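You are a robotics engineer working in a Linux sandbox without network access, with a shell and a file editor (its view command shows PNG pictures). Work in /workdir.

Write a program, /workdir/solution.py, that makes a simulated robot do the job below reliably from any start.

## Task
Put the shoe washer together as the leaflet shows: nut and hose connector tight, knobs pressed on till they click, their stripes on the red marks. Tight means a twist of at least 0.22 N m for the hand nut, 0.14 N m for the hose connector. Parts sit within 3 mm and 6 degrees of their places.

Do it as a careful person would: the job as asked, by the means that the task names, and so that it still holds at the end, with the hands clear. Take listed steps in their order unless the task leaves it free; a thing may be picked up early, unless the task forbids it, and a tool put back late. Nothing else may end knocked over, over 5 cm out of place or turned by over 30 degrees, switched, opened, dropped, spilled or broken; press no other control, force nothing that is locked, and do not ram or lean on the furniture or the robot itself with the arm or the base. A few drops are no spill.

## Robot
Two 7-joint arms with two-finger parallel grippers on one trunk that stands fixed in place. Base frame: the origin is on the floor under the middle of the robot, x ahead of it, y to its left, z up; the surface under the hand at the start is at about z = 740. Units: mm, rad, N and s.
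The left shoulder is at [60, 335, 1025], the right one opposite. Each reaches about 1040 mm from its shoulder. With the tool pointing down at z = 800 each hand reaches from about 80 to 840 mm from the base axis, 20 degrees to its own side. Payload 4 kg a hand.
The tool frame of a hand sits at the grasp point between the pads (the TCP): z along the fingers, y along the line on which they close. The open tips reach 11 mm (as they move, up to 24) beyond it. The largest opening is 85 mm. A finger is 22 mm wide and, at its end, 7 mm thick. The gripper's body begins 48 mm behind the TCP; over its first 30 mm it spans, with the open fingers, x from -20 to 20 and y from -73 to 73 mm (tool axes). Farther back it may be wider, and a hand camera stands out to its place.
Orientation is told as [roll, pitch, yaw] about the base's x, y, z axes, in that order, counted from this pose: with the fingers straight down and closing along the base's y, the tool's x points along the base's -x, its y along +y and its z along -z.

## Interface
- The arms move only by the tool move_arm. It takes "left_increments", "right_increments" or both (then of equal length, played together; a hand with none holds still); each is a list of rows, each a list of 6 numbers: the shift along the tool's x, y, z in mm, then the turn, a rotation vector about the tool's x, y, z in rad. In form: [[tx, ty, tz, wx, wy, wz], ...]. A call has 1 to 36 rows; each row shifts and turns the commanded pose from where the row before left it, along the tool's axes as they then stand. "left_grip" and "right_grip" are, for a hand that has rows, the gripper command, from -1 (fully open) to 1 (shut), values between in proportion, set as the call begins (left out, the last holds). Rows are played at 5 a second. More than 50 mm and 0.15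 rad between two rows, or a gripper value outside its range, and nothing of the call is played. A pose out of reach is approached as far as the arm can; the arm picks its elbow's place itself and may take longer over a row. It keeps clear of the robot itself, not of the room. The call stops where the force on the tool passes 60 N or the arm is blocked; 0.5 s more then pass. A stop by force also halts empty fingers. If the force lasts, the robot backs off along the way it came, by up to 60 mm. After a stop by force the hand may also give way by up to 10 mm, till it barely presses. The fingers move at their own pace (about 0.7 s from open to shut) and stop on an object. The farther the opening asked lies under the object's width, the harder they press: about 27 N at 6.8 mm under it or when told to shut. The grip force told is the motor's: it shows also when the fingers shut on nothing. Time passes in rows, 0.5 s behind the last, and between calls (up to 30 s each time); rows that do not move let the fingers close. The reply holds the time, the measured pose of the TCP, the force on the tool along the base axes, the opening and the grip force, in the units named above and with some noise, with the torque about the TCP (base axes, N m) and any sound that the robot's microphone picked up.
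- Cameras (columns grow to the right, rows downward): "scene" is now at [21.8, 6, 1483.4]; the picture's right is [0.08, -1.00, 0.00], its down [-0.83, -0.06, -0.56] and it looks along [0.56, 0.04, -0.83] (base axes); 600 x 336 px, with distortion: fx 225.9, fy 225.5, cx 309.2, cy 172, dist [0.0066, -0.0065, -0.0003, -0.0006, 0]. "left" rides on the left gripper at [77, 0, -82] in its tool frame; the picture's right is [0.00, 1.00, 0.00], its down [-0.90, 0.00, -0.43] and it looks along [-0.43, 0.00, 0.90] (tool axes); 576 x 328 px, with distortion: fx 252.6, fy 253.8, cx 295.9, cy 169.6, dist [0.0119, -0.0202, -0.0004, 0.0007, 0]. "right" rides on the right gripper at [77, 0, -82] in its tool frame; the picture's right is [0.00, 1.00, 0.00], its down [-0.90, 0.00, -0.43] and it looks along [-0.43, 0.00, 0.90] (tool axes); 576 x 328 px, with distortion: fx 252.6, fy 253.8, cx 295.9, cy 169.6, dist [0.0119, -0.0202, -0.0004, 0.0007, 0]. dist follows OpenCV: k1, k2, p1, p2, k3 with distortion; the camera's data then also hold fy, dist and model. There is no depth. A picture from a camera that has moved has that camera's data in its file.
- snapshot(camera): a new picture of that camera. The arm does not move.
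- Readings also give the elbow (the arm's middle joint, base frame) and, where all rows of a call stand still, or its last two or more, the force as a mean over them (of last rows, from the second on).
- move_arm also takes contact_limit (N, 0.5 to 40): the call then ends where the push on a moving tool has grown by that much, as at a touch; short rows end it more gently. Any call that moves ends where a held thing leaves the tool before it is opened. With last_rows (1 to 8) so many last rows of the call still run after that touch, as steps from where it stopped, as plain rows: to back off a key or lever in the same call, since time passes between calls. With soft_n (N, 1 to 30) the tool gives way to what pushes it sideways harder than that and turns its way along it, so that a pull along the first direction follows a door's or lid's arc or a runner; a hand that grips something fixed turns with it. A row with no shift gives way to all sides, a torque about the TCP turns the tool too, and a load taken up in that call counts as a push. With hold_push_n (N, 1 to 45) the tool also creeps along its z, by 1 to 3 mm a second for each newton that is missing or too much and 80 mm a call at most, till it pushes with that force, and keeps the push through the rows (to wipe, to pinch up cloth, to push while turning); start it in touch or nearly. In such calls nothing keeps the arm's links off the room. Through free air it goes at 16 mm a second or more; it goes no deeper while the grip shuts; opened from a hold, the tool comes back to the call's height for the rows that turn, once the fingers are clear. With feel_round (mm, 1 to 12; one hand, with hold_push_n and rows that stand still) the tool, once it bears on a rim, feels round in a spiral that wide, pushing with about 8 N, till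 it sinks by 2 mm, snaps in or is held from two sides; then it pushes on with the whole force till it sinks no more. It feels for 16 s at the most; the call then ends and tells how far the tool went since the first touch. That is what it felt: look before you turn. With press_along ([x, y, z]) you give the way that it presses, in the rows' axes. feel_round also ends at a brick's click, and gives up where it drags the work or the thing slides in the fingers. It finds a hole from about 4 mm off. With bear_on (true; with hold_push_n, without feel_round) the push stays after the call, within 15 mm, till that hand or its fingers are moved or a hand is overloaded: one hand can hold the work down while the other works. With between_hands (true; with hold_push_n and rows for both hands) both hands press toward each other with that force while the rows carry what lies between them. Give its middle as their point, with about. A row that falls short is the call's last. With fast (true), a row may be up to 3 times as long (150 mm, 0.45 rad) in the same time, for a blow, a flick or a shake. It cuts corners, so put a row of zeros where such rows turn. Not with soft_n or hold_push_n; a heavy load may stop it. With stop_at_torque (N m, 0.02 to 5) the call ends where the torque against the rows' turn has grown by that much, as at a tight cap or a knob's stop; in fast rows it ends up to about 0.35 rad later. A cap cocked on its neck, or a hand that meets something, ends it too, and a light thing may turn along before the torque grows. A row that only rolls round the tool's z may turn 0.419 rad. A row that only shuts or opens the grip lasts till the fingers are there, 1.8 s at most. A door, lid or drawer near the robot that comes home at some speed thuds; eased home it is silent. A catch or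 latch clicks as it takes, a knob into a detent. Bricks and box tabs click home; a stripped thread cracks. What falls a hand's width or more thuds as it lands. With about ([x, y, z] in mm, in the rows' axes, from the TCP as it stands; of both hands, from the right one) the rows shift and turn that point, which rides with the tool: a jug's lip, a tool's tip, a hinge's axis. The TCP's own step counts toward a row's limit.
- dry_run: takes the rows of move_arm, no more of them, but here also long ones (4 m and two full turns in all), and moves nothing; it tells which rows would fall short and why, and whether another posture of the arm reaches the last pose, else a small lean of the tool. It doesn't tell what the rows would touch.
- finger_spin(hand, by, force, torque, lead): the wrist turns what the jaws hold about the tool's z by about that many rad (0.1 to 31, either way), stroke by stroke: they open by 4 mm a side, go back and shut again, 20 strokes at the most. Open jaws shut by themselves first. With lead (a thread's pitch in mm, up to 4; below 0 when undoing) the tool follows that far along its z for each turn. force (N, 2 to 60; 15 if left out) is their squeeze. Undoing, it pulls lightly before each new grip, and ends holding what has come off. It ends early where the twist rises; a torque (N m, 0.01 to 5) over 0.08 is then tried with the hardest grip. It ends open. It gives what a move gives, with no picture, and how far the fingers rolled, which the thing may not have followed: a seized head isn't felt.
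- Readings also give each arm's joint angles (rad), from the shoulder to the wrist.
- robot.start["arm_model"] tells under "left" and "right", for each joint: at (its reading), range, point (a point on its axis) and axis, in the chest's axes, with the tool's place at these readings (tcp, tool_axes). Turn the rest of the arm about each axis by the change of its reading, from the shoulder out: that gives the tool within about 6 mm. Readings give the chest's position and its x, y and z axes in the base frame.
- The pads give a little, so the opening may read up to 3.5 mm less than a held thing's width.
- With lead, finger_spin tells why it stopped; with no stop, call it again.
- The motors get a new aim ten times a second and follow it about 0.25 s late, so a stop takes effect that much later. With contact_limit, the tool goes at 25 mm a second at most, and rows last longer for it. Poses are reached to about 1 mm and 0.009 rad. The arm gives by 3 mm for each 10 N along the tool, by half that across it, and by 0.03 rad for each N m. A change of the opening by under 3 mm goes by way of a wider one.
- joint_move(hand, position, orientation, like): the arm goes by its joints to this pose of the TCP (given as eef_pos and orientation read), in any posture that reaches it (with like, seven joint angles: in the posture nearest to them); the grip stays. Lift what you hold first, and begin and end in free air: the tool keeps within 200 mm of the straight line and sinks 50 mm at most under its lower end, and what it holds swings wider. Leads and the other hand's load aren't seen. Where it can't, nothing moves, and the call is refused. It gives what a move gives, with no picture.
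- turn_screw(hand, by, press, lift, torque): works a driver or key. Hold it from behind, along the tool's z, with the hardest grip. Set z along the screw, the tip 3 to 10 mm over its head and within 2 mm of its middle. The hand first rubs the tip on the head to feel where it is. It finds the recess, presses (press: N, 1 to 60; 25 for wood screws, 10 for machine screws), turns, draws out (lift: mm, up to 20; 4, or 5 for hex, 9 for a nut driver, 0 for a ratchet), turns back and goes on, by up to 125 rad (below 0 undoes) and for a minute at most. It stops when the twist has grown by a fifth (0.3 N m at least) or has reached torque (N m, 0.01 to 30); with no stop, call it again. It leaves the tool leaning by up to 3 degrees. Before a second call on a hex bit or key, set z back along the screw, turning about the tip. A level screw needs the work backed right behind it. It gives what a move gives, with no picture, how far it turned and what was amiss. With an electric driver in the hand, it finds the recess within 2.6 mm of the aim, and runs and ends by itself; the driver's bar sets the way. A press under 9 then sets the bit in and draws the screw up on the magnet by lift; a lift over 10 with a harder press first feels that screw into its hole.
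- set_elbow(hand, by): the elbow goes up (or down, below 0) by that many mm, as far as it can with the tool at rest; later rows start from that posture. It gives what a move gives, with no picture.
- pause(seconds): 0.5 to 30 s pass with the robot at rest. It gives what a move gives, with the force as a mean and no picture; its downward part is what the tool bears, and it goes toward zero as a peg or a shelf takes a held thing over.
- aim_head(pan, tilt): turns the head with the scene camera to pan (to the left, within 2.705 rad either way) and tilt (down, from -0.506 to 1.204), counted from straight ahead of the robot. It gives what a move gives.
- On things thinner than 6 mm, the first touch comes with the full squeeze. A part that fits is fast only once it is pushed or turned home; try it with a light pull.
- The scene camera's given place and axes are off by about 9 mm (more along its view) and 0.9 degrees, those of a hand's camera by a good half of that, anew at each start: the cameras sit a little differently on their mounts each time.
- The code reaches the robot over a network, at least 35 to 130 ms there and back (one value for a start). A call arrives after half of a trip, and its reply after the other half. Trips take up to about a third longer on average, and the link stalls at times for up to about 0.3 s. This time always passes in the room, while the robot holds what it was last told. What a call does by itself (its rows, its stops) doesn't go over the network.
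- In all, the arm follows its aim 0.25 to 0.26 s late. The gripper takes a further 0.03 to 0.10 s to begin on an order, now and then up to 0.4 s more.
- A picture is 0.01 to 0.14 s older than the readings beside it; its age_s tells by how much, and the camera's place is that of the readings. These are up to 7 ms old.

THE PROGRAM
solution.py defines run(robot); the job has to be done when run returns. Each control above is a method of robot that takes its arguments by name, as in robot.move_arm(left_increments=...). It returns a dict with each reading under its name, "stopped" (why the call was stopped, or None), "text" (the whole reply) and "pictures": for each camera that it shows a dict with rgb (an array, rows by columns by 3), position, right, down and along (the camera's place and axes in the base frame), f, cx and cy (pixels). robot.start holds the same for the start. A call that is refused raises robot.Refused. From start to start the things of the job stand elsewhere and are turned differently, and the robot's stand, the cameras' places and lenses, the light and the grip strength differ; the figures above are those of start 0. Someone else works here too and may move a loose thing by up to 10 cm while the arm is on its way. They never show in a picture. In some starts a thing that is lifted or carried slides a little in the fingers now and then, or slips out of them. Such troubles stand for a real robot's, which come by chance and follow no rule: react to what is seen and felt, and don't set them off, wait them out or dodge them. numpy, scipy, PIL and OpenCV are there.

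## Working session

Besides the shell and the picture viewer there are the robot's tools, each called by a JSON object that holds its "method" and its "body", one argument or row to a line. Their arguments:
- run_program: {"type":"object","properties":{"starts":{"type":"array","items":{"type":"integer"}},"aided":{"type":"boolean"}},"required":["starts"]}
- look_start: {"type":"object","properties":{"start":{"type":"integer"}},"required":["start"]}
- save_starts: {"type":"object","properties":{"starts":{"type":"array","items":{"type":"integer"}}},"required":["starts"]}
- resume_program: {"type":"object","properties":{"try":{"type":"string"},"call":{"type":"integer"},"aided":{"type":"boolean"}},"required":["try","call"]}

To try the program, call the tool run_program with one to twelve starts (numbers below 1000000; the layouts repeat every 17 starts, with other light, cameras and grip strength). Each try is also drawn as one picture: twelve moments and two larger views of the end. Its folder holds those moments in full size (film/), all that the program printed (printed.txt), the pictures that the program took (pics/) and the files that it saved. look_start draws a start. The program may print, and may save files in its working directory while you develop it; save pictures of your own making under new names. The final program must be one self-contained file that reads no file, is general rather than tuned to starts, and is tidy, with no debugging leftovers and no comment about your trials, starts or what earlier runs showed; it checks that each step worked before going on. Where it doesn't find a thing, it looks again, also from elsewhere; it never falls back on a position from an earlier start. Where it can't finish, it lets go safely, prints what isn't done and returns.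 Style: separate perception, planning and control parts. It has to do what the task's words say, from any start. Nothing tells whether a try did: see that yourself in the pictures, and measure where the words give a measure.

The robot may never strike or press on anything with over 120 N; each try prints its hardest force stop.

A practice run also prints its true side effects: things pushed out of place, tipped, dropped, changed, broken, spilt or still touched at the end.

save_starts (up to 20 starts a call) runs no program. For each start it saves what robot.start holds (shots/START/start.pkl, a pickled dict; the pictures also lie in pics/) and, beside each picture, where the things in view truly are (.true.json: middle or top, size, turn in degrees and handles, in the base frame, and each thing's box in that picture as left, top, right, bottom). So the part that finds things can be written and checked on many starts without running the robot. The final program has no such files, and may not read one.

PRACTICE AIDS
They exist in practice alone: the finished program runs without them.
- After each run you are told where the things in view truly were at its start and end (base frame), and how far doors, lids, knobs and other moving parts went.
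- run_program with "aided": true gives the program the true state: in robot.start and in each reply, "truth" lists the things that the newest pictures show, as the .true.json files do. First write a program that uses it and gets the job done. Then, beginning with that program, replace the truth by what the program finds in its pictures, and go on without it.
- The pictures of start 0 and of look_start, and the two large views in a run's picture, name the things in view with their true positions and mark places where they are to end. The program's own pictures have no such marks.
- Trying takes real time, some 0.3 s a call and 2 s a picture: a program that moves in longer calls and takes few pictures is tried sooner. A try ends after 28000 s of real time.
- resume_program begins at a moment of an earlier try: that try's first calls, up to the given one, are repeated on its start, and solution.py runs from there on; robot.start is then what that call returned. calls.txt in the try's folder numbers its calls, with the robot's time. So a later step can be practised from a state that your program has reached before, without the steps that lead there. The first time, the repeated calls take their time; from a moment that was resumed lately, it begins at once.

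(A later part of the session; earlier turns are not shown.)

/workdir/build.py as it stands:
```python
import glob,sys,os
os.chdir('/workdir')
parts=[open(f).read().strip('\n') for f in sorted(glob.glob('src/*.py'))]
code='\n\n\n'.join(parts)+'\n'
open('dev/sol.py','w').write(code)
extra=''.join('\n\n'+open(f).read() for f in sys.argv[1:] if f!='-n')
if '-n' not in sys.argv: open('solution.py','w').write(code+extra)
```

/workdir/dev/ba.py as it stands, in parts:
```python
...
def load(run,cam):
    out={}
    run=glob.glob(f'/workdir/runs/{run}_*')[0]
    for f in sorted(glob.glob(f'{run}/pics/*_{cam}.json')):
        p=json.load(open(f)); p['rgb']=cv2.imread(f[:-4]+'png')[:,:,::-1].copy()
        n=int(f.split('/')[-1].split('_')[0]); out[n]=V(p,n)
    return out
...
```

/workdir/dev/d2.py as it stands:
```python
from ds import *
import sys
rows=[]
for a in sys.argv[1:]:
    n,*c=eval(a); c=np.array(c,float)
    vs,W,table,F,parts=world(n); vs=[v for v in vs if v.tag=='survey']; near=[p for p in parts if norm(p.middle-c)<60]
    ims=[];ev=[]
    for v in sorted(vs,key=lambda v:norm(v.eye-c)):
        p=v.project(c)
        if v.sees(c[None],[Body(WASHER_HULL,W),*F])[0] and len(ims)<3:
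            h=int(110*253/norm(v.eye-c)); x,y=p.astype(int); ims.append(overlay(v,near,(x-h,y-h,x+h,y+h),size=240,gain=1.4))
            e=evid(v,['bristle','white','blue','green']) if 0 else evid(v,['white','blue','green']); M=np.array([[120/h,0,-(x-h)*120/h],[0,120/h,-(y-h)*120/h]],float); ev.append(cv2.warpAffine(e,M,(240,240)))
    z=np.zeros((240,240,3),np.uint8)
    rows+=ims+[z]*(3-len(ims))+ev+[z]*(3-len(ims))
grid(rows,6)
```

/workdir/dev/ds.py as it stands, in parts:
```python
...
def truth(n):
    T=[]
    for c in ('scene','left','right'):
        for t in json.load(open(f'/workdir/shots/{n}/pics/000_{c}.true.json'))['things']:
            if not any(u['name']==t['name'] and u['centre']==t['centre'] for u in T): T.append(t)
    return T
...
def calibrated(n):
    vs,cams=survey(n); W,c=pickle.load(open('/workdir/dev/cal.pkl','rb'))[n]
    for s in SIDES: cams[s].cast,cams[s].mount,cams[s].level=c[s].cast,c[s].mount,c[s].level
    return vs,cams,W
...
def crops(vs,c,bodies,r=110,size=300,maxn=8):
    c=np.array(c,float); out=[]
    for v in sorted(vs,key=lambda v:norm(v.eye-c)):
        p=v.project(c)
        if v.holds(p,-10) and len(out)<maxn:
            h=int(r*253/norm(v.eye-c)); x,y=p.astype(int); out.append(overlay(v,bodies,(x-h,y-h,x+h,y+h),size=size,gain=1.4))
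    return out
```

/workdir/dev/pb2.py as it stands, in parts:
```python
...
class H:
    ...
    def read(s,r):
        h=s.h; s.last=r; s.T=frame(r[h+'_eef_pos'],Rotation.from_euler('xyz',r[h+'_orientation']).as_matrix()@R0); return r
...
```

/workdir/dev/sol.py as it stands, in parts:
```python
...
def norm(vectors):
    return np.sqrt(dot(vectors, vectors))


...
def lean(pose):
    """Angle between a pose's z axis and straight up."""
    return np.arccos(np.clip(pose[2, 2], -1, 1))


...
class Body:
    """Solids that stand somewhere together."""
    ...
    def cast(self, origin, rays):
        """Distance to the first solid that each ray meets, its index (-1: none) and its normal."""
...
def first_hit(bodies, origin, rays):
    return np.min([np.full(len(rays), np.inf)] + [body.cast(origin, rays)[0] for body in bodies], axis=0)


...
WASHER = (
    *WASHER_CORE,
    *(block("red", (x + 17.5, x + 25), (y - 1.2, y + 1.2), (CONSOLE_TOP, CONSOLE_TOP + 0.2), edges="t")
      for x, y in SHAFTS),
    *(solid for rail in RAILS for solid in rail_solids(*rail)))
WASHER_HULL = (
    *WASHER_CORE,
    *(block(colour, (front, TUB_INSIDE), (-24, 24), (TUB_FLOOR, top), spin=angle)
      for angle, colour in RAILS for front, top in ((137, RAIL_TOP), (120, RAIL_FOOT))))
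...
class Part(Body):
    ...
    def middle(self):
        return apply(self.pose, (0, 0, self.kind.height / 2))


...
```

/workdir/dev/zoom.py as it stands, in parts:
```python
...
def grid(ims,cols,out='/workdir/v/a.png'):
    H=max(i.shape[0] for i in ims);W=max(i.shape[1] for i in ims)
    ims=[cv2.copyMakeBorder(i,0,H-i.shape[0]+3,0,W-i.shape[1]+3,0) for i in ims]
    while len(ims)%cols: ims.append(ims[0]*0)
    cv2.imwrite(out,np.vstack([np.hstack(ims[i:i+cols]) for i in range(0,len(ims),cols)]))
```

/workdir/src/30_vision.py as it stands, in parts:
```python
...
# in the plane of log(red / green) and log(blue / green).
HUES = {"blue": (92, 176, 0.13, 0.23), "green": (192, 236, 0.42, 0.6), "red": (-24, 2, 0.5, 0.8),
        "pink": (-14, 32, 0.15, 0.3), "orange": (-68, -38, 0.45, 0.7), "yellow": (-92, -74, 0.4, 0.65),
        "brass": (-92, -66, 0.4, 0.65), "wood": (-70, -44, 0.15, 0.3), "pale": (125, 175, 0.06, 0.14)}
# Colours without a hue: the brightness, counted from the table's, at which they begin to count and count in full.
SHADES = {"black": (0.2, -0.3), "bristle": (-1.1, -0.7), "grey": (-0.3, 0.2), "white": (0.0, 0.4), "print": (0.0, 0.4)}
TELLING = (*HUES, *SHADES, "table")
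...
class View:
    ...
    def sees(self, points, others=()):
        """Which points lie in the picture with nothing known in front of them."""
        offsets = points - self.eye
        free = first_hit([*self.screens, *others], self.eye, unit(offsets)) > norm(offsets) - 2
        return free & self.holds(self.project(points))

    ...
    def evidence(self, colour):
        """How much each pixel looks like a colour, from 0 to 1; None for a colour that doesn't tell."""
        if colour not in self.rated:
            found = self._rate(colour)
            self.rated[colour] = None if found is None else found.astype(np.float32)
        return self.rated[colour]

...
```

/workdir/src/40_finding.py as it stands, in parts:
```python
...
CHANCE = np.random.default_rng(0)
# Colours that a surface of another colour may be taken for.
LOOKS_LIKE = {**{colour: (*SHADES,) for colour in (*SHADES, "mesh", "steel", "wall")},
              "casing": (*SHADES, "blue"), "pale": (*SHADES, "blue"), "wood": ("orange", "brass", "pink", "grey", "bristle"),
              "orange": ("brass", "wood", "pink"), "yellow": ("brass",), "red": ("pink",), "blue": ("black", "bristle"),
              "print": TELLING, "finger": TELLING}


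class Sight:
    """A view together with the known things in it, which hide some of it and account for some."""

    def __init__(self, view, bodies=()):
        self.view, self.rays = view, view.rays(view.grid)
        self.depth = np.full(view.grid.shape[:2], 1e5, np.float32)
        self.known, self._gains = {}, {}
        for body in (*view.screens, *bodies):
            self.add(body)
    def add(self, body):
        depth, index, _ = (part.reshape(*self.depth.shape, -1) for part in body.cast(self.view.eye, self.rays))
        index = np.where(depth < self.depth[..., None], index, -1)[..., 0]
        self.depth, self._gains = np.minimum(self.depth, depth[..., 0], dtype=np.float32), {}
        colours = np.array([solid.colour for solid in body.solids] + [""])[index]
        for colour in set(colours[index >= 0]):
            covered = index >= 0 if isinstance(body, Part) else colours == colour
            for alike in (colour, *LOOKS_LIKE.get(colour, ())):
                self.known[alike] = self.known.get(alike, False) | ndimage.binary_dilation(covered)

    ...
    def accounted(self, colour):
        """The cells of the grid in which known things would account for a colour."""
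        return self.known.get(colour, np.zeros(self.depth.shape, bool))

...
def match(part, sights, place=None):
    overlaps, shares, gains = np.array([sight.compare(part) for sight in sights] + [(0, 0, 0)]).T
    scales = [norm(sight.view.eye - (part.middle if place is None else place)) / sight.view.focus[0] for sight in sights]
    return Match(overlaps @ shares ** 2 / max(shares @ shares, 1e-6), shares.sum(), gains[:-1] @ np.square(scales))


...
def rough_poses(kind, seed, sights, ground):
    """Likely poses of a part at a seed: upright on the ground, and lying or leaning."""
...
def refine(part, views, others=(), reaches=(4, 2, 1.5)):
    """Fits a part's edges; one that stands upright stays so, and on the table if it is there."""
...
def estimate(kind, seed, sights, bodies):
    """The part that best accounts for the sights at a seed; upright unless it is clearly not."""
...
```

```bash
cd /workdir/dev; python3 d2.py 3,783,386,780 14,481,-473,825 8,549,-170,770 10,242,-366,758 0,290,-410,835; cp ../v/a.png ../v/b.png; cat > c3.py <<'EOF'
from ds import *
import collections
D=collections.defaultdict(list)
for n in range(17):
    vs,cams,W=calibrated(n)
    for v in vs:
        if v.tag!='tub': continue
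        rays=v.rays(v.grid); d,i,_=Body(WASHER,W).cast(v.eye,rays); i[first_hit(v.screens,v.eye,rays)<d]=-1
        lab=np.array([s.colour for s in WASHER]+[''])[i].reshape(v.grid.shape[:2]); t=(v.tint-v.camera.cast)[1::3,1::3]; l=(v.light-v.camera.level)[1::3,1::3]
        for k in np.unique(lab):
            if k: m=ndimage.binary_erosion(lab==k); D[k].append(np.c_[t[m],l[m]])
for k,x in D.items():
    x=np.vstack(x)
    if len(x): print(k,len(x),'sat',np.percentile(norm(x[:,:2]),[5,50,95,99.5]),'hue',np.percentile(np.degrees(np.arctan2(x[:,1],x[:,0]))%360,[5,50,95]),'light',np.percentile(x[:,2],[5,50,95]))
x=pickle.load(open('col.pkl','rb'))['wall b:blue']; print(np.percentile(norm(x[:,:2]),[5,25,50,75,95]))
EOF
python3 c3.py
```

```text
brass 593 sat [0.79 1.04 1.31 1.71] hue [280.26 282.34 284.61] light [-0.64 -0.17  0.33]
casing 393200 sat [0.04 0.12 0.22 0.26] hue [160.71 175.49 235.76] light [-0.2   0.18  0.69]
green 67567 sat [0.52 0.9  1.23 1.58] hue [199.99 207.84 220.8 ] light [-1.2  -0.58  0.09]
pale 499802 sat [0.15 0.26 0.41 0.47] hue [150.8  155.25 160.83] light [-0.39  0.26  0.71]
steel 7740 sat [0.01 0.06 0.26 0.29] hue [149.72 177.36 269.16] light [-0.19  0.29  0.79]
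white 91179 sat [0.01 0.03 0.07 0.24] hue [ 75.53 286.77 318.31] light [0.65 0.91 1.03]
[0.25 0.42 0.56 0.7  0.86]
```

View /workdir/v/b.png

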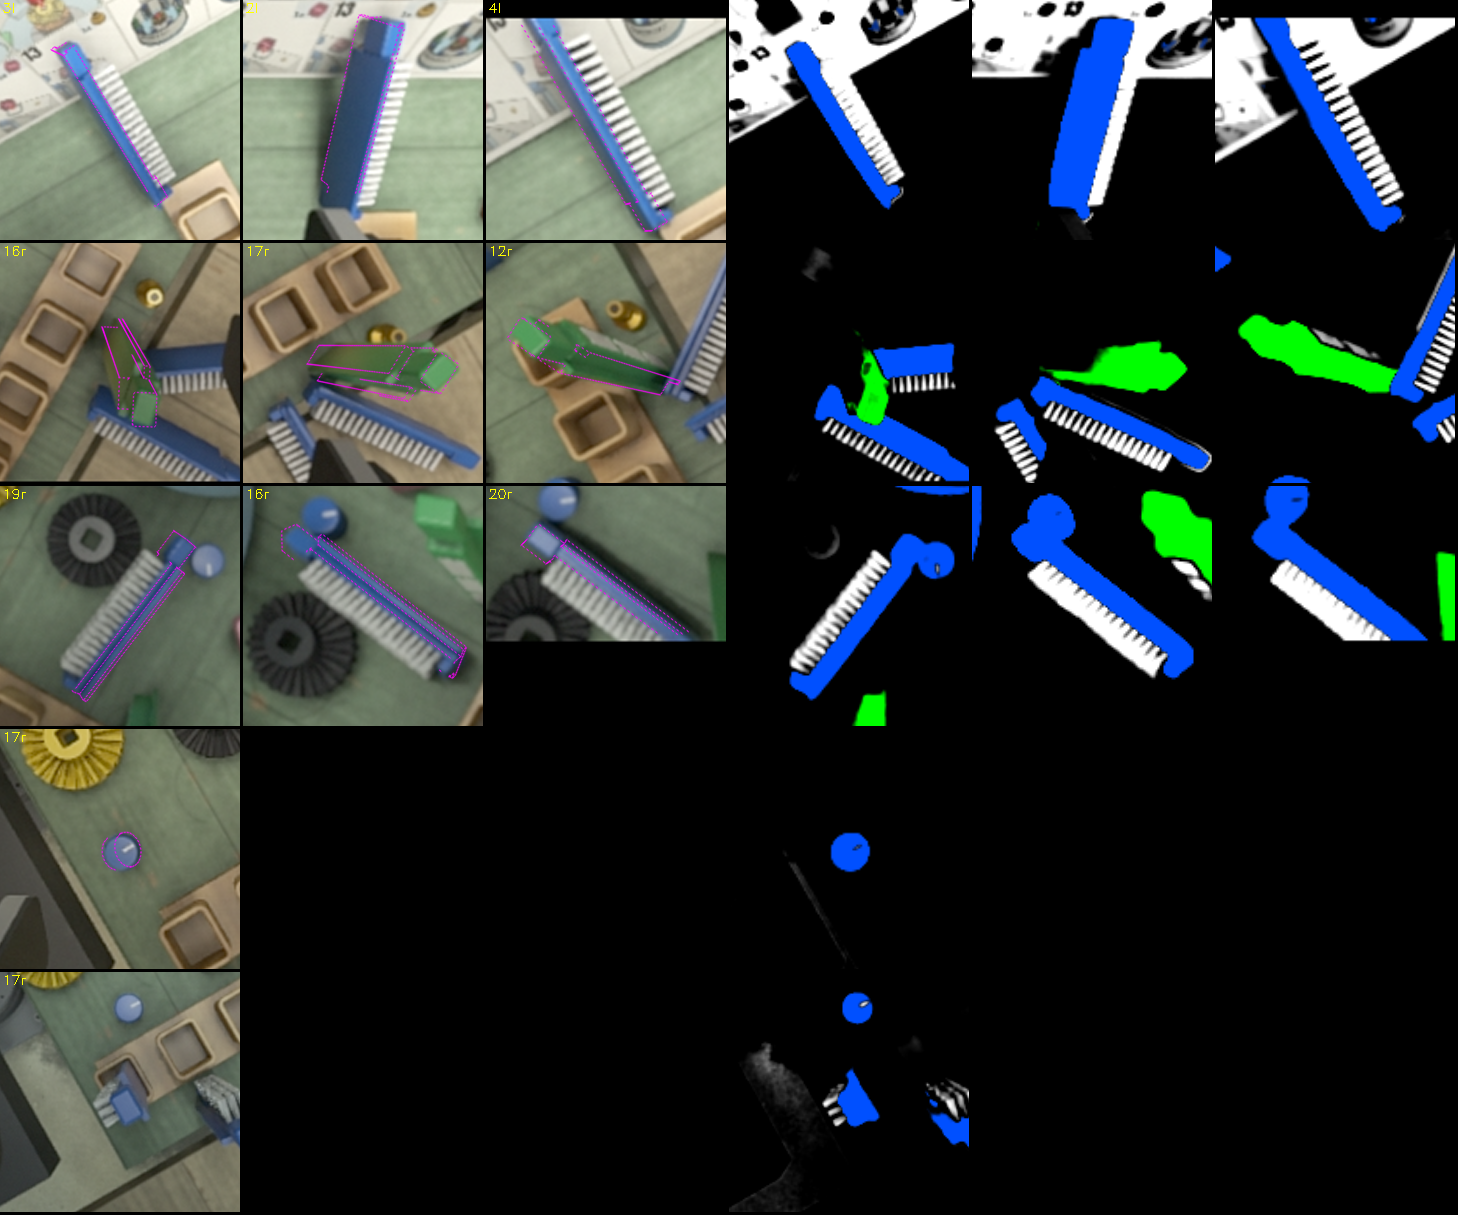

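```bash
cd /workdir; python3 - <<'EOF'
p='src/30_vision.py'; s=open(p).read()
s=s.replace('"pale": (125, 175, 0.06, 0.14)}','"pale": (125, 175, 0.06, 0.14),\n        "deep blue": (105, 139, 0.24, 0.4)}')
s=s.replace('"green": (192, 236, 0.42, 0.6)','"green": (192, 252, 0.42, 0.6)')
open(p,'w').write(s)
p='src/40_finding.py'; s=open(p).read()
a=s.index('# Colours that a surface'); b=s.index('class Sight')
s=s[:a]+'''# Colours that a surface of another colour may be taken for.
BLUISH = ("casing", "pale", "steel")
LOOKS_LIKE = {**{colour: (*SHADES,) for colour in (*SHADES, "mesh", "wall")}, **{colour: (*SHADES, "blue") for colour in BLUISH},
              "wood": ("orange", "brass", "pink", "grey", "bristle"), "orange": ("brass", "wood", "pink"),
              "yellow": ("brass",), "red": ("pink",), "blue": ("black", "bristle"), "print": TELLING, "finger": TELLING}


'''+s[b:]
s=s.replace('''            covered = index >= 0 if isinstance(body, Part) else colours == colour
            for alike in (colour, *LOOKS_LIKE.get(colour, ())):
                self.known[alike] = self.known.get(alike, False) | ndimage.binary_dilation(covered)''','''            covered = ndimage.binary_dilation(index >= 0 if isinstance(body, Part) else colours == colour)
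            if colour in BLUISH:
                covered &= self.view.evidence("deep blue")[1::3, 1::3] < 0.5
            for alike in (colour, *LOOKS_LIKE.get(colour, ())):
                self.known[alike] = self.accounted(alike) | covered''')
open(p,'w').write(s)
EOF
python3 build.py -n; cd dev; cat > d3.py <<'EOF'
from ds import *
import sys
fur=pickle.load(open('fur.pkl','rb')); ims=[]
for a in sys.argv[1:]:
    n,kind,*c=eval(a); seed=np.array(c,float)
    vs,cams,W=calibrated(n); vs=[v for v in vs if v.tag=='survey']; table,F=fur[n][2:]
    bodies=[Body(WASHER_HULL,W),*F]; S=[Sight(v,bodies) for v in vs]
    near = [sight for sight in S if sight.view.sees(seed[None], bodies)[0]]
    near = sorted(near, key=lambda sight: norm(sight.view.eye - seed))[:7]
    print(a,[s.view.name for s in near],[ (u['centre'],u['size'],u['yaw'],u['tilt']) for u in truth(n) if norm(u['centre']-seed)<30])
    for pose in rough_poses(kind,seed,near,740):
        p=Part(kind,pose); m0=match(p,near,seed); f=refine(p,[s.view for s in near],bodies); q=Part(kind,f.pose); m=match(q,near,seed)
        print(p.middle.round(),round(np.degrees(lean(pose))),round(m0.gain),'->',q.middle.round(),q.pose[:3,2],q.pose[:3,1],round(m.overlap,2),round(m.gain),round(f.share,2))
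    p=estimate(kind,seed,near,bodies); ims+=crops([s.view for s in near],seed,[p],maxn=4,size=350); ims+=[ims[0]*0]*(-len(ims)%4)
grid(ims,4)
EOF
python3 d3.py 3,BRUSH,783,386,780 14,FILTER,481,-473,825 8,BRUSH,549,-170,770
```

```text
3,BRUSH,783,386,780 ['3l', '2l', '4l', '1l', '5l', '20r'] [([780.0, 385.0, 788.0], [40.0, 32.0, 171.0], 38.0, 65)]
[786. 380. 794.] 66 15683 -> [787. 384. 791.] [ 0.9  -0.04  0.44] [-0.07  0.97  0.23] 0.88 19464 0.71
[761. 380. 779.] 58 -2754 -> [760. 383. 776.] [ 0.84 -0.05  0.53] [ 0.52  0.35 -0.78] 0.53 -2349 0.51
[778. 386. 787.] 117 17789 -> [781. 386. 787.] [-0.9   0.03 -0.44] [-0.11  0.95  0.3 ] 0.88 18279 0.86
[748. 379. 768.] 124 -15982 -> [750. 382. 771.] [-0.83  0.18 -0.53] [ 0.42 -0.43 -0.8 ] 0.14 -16969 0.38
14,FILTER,481,-473,825 ['16r', '17r', '12r'] [([484.0, -479.0, 825.0], [40.0, 22.0, 171.0], 11.0, 0)]
[ 487. -479.  829.] 0 7371 -> [ 484. -479.  825.] [-0.  0.  1.] [-0.2   0.98 -0.  ] 0.8 8309 0.72
[ 482. -474.  827.] 0 6659 -> [ 482. -472.  825.] [ 0. -0.  1.] [ 0.48 -0.88 -0.  ] 0.76 7197 0.38
[ 487. -482.  827.] 3 6730 -> [ 487. -480.  825.] [0.01 0.01 1.  ] [-0.06  1.   -0.01] 0.75 7659 0.44
[ 485. -474.  826.] 3 5811 -> [ 487. -475.  825.] [0.01 0.04 1.  ] [-0.84 -0.54  0.03] 0.68 6039 0.39
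8,BRUSH,549,-170,770 ['19r', '16r', '20r', '15r', '8l', '13r'] [([551.0, -171.0, 764.0], [40.0, 32.0, 171.0], -8.0, 90)]
[ 550. -170.  766.] 90 19542 -> [ 548. -170.  770.] [0.15 0.99 0.03] [ 0.69 -0.08 -0.72] 0.83 19490 0.54
[ 547. -164.  765.] 88 7972 -> [ 547. -163.  764.] [ 0.14  0.99 -0.01] [-0.03 -0.01 -1.  ] 0.55 8813 0.48
[ 546. -178.  766.] 90 17926 -> [ 549. -177.  768.] [-0.14 -0.99 -0.02] [ 0.77 -0.09 -0.63] 0.81 18451 0.55
[ 546. -175.  767.] 91 10884 -> [ 545. -176.  768.] [-0.18 -0.98 -0.03] [ 0.26 -0.02 -0.97] 0.67 14084 0.49
```

View /workdir/v/a.png

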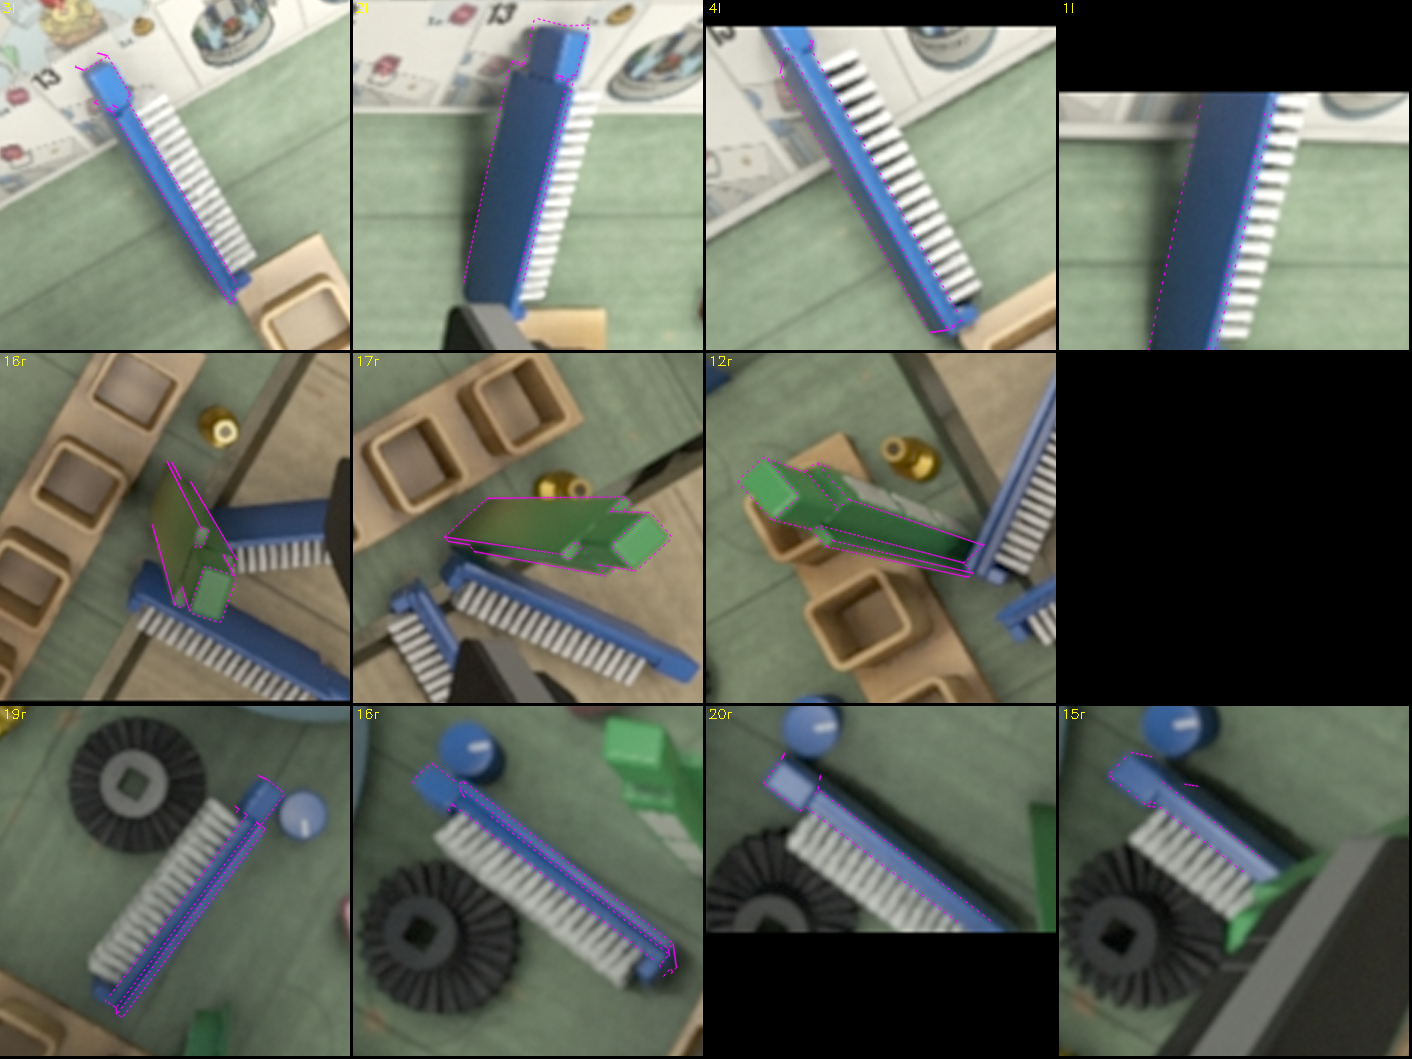

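```bash
cd /workdir/dev; grep -n "def rail" -A32 pb2.py; grep -n "def strokes" -B2 -A45 e4.py; cat fake.py | head -70; cat ../build.py
```

```text
9-    r=h.go(at(low),contact_limit=6,still=2,tag=f'onto{low}',touch=True); print('bottom',(h.T@inverse(g))[2,3]-740)
10-    h.go(still=4,w=w,tag='open'); h.go(h.C@shift(z=-25),raised(h.C@shift(z=-25),max(20,1040-h.C[2,3]))); h.snap()
11:def strokes(h,axis,G,span,w,lead,n,squeeze):
12-    at=lambda a,dz:frame(axis)@shift(z=dz)@turn(z=a)@inverse(frame(axis))@G
13-    dz=0
14-    for k in range(n):
15-        h.go(still=1,w=w+12); h.go(*[at(a,dz) for a in np.linspace(-span/2 if k else 0,span/2,int(span/.12)+1)[1:]],short=True,still=1); h.go(still=1,w=w-squeeze)
16-        A=np.linspace(0,span,int(span/.06)+1)[1:]
17-        r=h.go(*[at(span/2-a,dz-lead*a/2/np.pi) for a in A],short=True,still=3,stop_at_torque=0.1,tag=f'stroke{k}',touch=True)
18-        dz=max(dz-lead*span/2/np.pi,-9.5)
19-        if r['stopped']: return True
20-def tighten(h,axis,n,limit):
21-    h.go(still=1,w=0,touch=True)
22-    for k in range(n):
23-        r=h.go(frame(axis)@turn(z=-0.02)@inverse(frame(axis))@h.C,still=3,tag='tight',touch=True)
24-        if r[h.h+'_wrist_torque'][2]>limit or 'heard' in r: break
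25-def run(robot):
26-    L,R=H(robot,'left'),H(robot,'right'); LP,RP=tool((400,330,1100),0.5),tool((400,-330,1100),-0.5)
27-    R.go(RP)
28-    G=pick(L,tool((354.3,258.3,740+23),deg(49),deg(28))@shift(z=-11),65); onto(L,frame((354.3,258.3,740))@turn(z=deg(-86.2)),G,100,0,60); L.over(LP)
29-    G=pick(R,tool((447.7,-232,740+40),deg(100)),60); onto(R,frame((447.7,-232,740))@turn(z=deg(100)),G,143,180,55); R.over(RP)
30-    G=pick(L,tool((492.6,232,740+26),deg(315)),50); onto(L,frame((492.6,232,740)),G,157,180,50); L.over(LP)
31-    G=pick(R,tool((707,-254,740+40),deg(176)),60,z=1030); onto(R,frame((707,-254,740))@turn(z=deg(176)),G,143,180,55,z=1030)
32-    T=tool((760,37,740+11),deg(75),deg(35))@shift(z=-15)
33-    R.go(still=1,w=50); R.over(T@shift(z=-300),1050); R.go(T@shift(z=-300)); R.go(T@shift(z=-30),still=1); R.go(T,contact_limit=6,tag='sp'); R.settle(T); R.grip(0); G=R.T.copy(); R.go(raised(R.C,20)); R.go(R.C@shift(z=-300))
34-    onto(R,frame((760,37,740))@turn(z=deg(75)),G,168,200,50)
35-    G=pick(R,tool((291,-239,740+40),deg(55)),60); onto(R,frame((291,-239,740))@turn(z=deg(55)),G,184,180,55); R.over(RP)
36-    P=frame((620.7,325.2,740))@turn(z=deg(168.3+22.5)); G=pick(L,P@tool((0,0,26),0),58); g=inverse(P)@G
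37-    at=lambda z:W@shift(z=z)@turn(z=deg(135))@g
38-    L.over(at(245)); L.settle(at(234)); L.snap(); L.go(at(210),contact_limit=4,still=2,tag='nut touch'); print('bottom',(L.T@inverse(g))[2,3]-740)
39-    strokes(L,W[:3,3],L.C.copy(),np.pi/2,39,2,22,3); L.snap(); tighten(L,W[:3,3],25,1.5); L.grip(55); L.go(raised(L.C,40)); L.snap(); L.over(LP)
40-    P=frame((558.3,-324.6,740)); G=pick(R,tool((558.3,-324.6,740+12),deg(200),deg(15))@shift(z=-16.5),45); g=inverse(P)@G
41-    at=lambda z:W@shift(190,-100,234+z)@g
42-    R.over(at(20),1030); R.settle(at(18)); R.go(at(-3),contact_limit=4,still=2,tag='conn touch'); print('bottom',(R.T@inverse(g))[2,3]-974)
43-    A=apply(W,(190,-100,0)); strokes(R,A,R.C.copy(),1.2,28.5,2.5,24,3); R.snap(); tighten(R,A,25,1.5); R.grip(45); R.go(raised(R.C,40)); R.snap()
import pickle,numpy as np
from scipy.spatial.transform import Rotation
class Fake:
    class Refused(Exception): pass
    def __init__(s,S,n=0):
        s.S=S; s.start=pickle.load(open(f'/workdir/shots/{n}/start.pkl','rb')); s.state=dict(s.start); s.rows=0
        import json; s.start['truth']=json.load(open(f'/workdir/shots/{n}/pics/000_scene.true.json'))['things']
        s.T={h:S.frame(s.start[h+'_eef_pos'],Rotation.from_euler('xyz',s.start[h+'_orientation']).as_matrix())@S.downward() for h in S.SIDES}
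    def dry_run(s,**k): return {'text':'ok'}
    def snapshot(s,camera): return {'pictures':s.start['pictures']}
    def move_arm(s,**k):
        for h in s.T:
            for r in k.get(h+'_increments',[]):
                assert np.linalg.norm(r[:3])<=50 and np.linalg.norm(r[3:])<=.15,r
                s.T[h]=s.T[h]@s.S.nudge(np.array(r)); s.rows+=1
            s.state[h+'_eef_pos']=s.T[h][:3,3]; s.state[h+'_orientation']=Rotation.from_matrix((s.T[h]@s.S.inverse(s.S.downward()))[:3,:3]).as_euler('xyz')
        return s.state
import glob,sys,os
os.chdir('/workdir')
parts=[open(f).read().strip('\n') for f in sorted(glob.glob('src/*.py'))]
code='\n\n\n'.join(parts)+'\n'
open('dev/sol.py','w').write(code)
extra=''.join('\n\n'+open(f).read() for f in sys.argv[1:] if f!='-n')
if '-n' not in sys.argv: open('solution.py','w').write(code+extra)
```

```bash
cd /workdir/dev; grep -n "rail" pb2.py | head; grep -n "def rail" -A22 e*.py | head -50; tail -32 ../runs/009*/printed.txt | cut -c1-220; python3 - <<'EOF'
import pickle
st=pickle.load(open('/workdir/shots/0/start.pkl','rb')); print([k for k in st])
EOF
```

```text
e3.py:5:def rail(h,P,G,angle,plate,lead=1,err=(0,0)):
e3.py-6-    g=inverse(P)@G
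e3.py-7-    def at(z,r=143,t=0,yaw=0):
e3.py-8-        return W@turn(z=deg(angle))@shift(r+err[0],t+err[1],z)@shift(0,20*lead,0)@turn(z=-deg(yaw)*lead)@shift(0,-20*lead,0)@turn(z=deg(-90))@shift(0,-plate,0)@g
e3.py-9-    h.over(at(245,139,-2.5*lead,12),1160); h.go(at(232,139,-2.5*lead,12),still=1); h.settle(at(228,139,-2.5*lead,12),tag='above')
e3.py-10-    h.go(at(218,139,-2.5*lead,12),contact_limit=4,tag='down'); h.snap()
e3.py-11-    h.go(at(218,143.5,-2.5*lead,12),at(218,143.5,1.8*lead,12),step=3,still=3,tag='side',touch=True); h.snap()
e3.py-12-    h.go(at(218,143.5,1.8*lead,6),at(218,144,1.8*lead,0),at(218,145,1.5*lead,0),step=3,still=3,tag='square',touch=True); h.snap()
e3.py-13-    for z,r,t in ((208,144.5,1),(190,143,0),(150,143,0),(110,143,0),(80,143,0)):
e3.py-14-        r=h.go(at(z,r,t*lead),contact_limit=8,still=3,tag=f'z{z}',touch=True)
e3.py-15-        if r['stopped']: break
e3.py-16-    print('bottom',(h.T@inverse(g))[2,3]-740)
e3.py-17-    h.snap(); h.grip(35); h.go(raised(h.C,60)); h.snap()
e3.py-18-def run(robot):
e3.py-19-    L,R=H(robot,'left'),H(robot,'right')
e3.py-20-    R.go(tool((400,-330,1100),-0.5))
e3.py-21-    P=frame((608.9,517.3,740))@turn(z=deg(38.6))
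e3.py-22-    G=pick(L,tool((608.9,517.3,740+28),deg(38.6+90)),50); g=inverse(P)@G
e3.py-23-    at=lambda z,a=0:W@shift(190,100,234+z)@turn(z=deg(a))@g
e3.py-24-    L.over(at(20),1030); L.settle(at(15,20),tag='knob above')
e3.py-25-    L.go(at(-3,20),contact_limit=4,still=2,tag='knob touch')
e3.py-26-    for k in range(8):
e3.py-27-        r=L.go(raised(L.C,-1.5),still=3,tag='press',touch=True)
stroke11 r t 701.2 [636.5, -99.2, 1009.7] err [0.05, -0.3, 0.73] [1, 3, 4] F [-1.16, 2.45, -0.35] M [0.01, 0.03, 0.05] w 28.2 11.9  
stroke12 r t 711.7 [636.1, -99.0, 1009.2] err [-0.35, -0.1, 0.71] [-3, 5, 0] F [-2.72, 2.47, 0.96] M [0.11, 0.06, 0.06] w 28.1 11.3  
stroke13 r t 722.6 [636.8, -99.3, 1008.7] err [0.35, -0.4, 0.69] [3, 0, 3] F [-0.47, 2.74, 0.27] M [0.02, 0.0, 0.02] w 28.5 11.5  
stroke14 r t 732.8 [636.3, -99.0, 1008.1] err [-0.15, -0.1, 0.56] [2, 4, 1] F [-2.39, 1.84, 0.15] M [0.06, 0.1, 0.0] w 28.7 10.9  
stroke15 r t 743.0 [636.3, -99.1, 1008.0] err [-0.15, -0.2, 0.94] [1, -2, -1] F [0.75, 2.82, 1.95] M [0.03, 0.01, 0.01] w 28.7 12.5  
stroke16 r t 749.9 [636.5, -102.5, 1006.6] err [0.05, -3.6, 0.02] [-3, 8, 892] F [-0.5, -1.1, -0.4] M [-0.01, 0.0, 0.07] w 28.2 10.2 stopped in row 6 (right hand): the torque grew by the amount asked; the com 
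tight r t 752.3 [636.4, -102.4, 1006.6] err [-0.05, 0.02, 0.0] [0, 0, 5] F [0.06, 0.18, 0.26] M [-0.04, -0.03, 0.15] w 28.2 31.8  
tight r t 753.7 [636.4, -102.4, 1006.6] err [-0.0, -0.05, 0.0] [0, 0, 7] F [0.08, 0.19, 0.28] M [0.01, -0.02, 0.14] w 28.2 31.6  
tight r t 755.1 [636.3, -102.3, 1006.6] err [-0.06, -0.03, 0.0] [0, 0, 3] F [0.26, 0.02, 0.18] M [-0.02, -0.03, 0.15] w 28.2 31.5  
tight r t 756.6 [636.3, -102.2, 1006.6] err [-0.01, -0.01, 0.0] [-2, -1, 4] F [0.07, -0.15, 0.03] M [-0.03, -0.02, 0.16] w 28.2 31.2  
tight r t 758.0 [636.2, -102.1, 1006.6] err [-0.07, 0.01, 0.0] [-2, -1, 3] F [0.4, -0.11, -0.05] M [0.0, -0.01, 0.11] w 28.2 31.3  
tight r t 759.5 [636.2, -102.1, 1006.6] err [-0.03, -0.07, 0.0] [-1, 2, 7] F [-1.47, -0.72, 2.16] M [0.04, 0.02, 0.17] w 28.2 31.8  
tight r t 760.9 [636.2, -102.0, 1006.6] err [0.01, -0.05, 0.0] [0, 0, 6] F [-0.04, -0.09, 0.18] M [0.01, 0.02, 0.18] w 28.2 31.8  
tight r t 762.3 [636.1, -101.9, 1006.6] err [-0.05, -0.04, 0.0] [-1, 2, 3] F [-2.35, 0.0, 0.31] M [0.0, 0.02, 0.17] w 28.2 31.9  
tight r t 763.7 [636.0, -101.8, 1006.5] err [-0.11, -0.02, -0.1] [-1, 2, 10] F [-0.18, -0.18, 0.0] M [-0.02, 0.0, 0.22] w 28.2 31.5  
tight r t 765.2 [636.0, -101.8, 1006.5] err [-0.08, -0.1, -0.1] [-1, 2, 6] F [0.1, -0.53, -0.09] M [-0.01, 0.01, 0.16] w 28.2 31.3  
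tight r t 766.6 [635.9, -101.7, 1006.5] err [-0.15, -0.09, -0.1] [-1, 2, 6] F [-0.1, 0.23, 0.16] M [0.01, 0.02, 0.2] w 28.2 32.2  
tight r t 768.1 [635.9, -101.6, 1006.5] err [-0.11, -0.07, -0.1] [-1, 2, 8] F [-0.25, 0.26, -0.02] M [0.0, -0.03, 0.22] w 28.2 32.3  
tight r t 769.5 [635.9, -101.5, 1006.5] err [-0.09, -0.06, -0.1] [-1, 2, 7] F [0.14, -0.14, -0.06] M [0.02, -0.03, 0.21] w 28.2 31.7  
tight r t 770.9 [635.8, -101.4, 1006.5] err [-0.16, -0.05, -0.1] [-1, 2, 8] F [0.15, -0.56, -0.27] M [0.01, 0.02, 0.22] w 28.2 31.5  
tight r t 772.3 [635.8, -101.4, 1006.5] err [-0.13, -0.13, -0.1] [0, 1, 9] F [0.33, -0.19, 0.28] M [-0.02, -0.01, 0.31] w 28.2 31.5  
tight r t 773.8 [635.9, -101.6, 1006.5] err [-0.01, -0.42, -0.1] [0, 1, 8] F [0.05, 0.34, -0.06] M [0.01, -0.03, 0.23] w 28.2 31.4  
tight r t 775.3 [635.9, -101.5, 1006.5] err [0.02, -0.41, -0.1] [-2, 1, 7] F [-0.21, -2.25, 0.1] M [0.0, 0.01, 0.24] w 28.2 31.7  
tight r t 776.8 [635.9, -101.4, 1006.5] err [0.04, -0.4, -0.1] [-2, 0, 11] F [0.26, -1.34, 0.02] M [-0.01, 0.02, 0.34] w 28.2 31.7  
tight r t 778.2 [635.9, -101.3, 1006.5] err [0.06, -0.39, -0.1] [-2, -1, 18] F [0.86, -1.04, -0.31] M [-0.02, -0.04, 0.45] w 28.2 32.3  
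tight r t 779.6 [635.8, -101.2, 1006.5] err [-0.03, -0.38, -0.1] [-2, 0, 12] F [0.04, -0.77, 0.07] M [0.02, 0.01, 0.39] w 28.2 31.9  
tight r t 781.1 [635.9, -101.1, 1006.5] err [0.09, -0.37, -0.1] [-2, 0, 9] F [0.33, -0.04, -0.04] M [0.0, -0.04, 0.42] w 28.7 31.8  
tight r t 782.5 [635.9, -101.1, 1006.5] err [0.1, -0.46, -0.1] [-2, 0, 15] F [0.22, -0.89, 0.17] M [-0.02, -0.03, 0.36] w 28.7 32.1  
tight r t 783.9 [635.9, -100.9, 1006.5] err [0.11, -0.35, -0.1] [-2, 0, 7] F [0.07, -0.61, 0.03] M [0.0, -0.03, 0.38] w 28.7 32.6  
tight r t 785.4 [635.9, -100.8, 1006.5] err [0.13, -0.34, -0.1] [-2, 0, 14] F [0.31, -0.65, 0.04] M [0.0, -0.01, 0.38] w 28.7 32.6  
tight r t 786.8 [635.9, -100.7, 1006.4] err [0.13, -0.33, -0.2] [0, 0, 8] F [0.02, -0.19, -0.01] M [0.0, -0.01, 0.31] w 28.7 32.9  
grip r t 787.8 [635.9, -100.7, 1006.5] err [0.07, -0.16, -0.05] [0, 0, 0] F [-0.04, 0.05, -0.01] M [0.0, -0.02, -0.04] w 44.7 0.0  
['stopped', 'text', 'time', 'left_eef_pos', 'left_orientation', 'left_ft_force', 'left_wrist_torque', 'left_opening', 'left_grasp_force', 'left_joint angles', 'left_elbow', 'right_eef_pos', 'right_orientation', 'right_ft_force', 'right_wrist_torque', 'right_opening', 'right_grasp_force', 'right_joint angles', 'right_elbow', 'chest position', 'chest axes', 'head pan, tilt', 'pictures', 'arm_model']
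```

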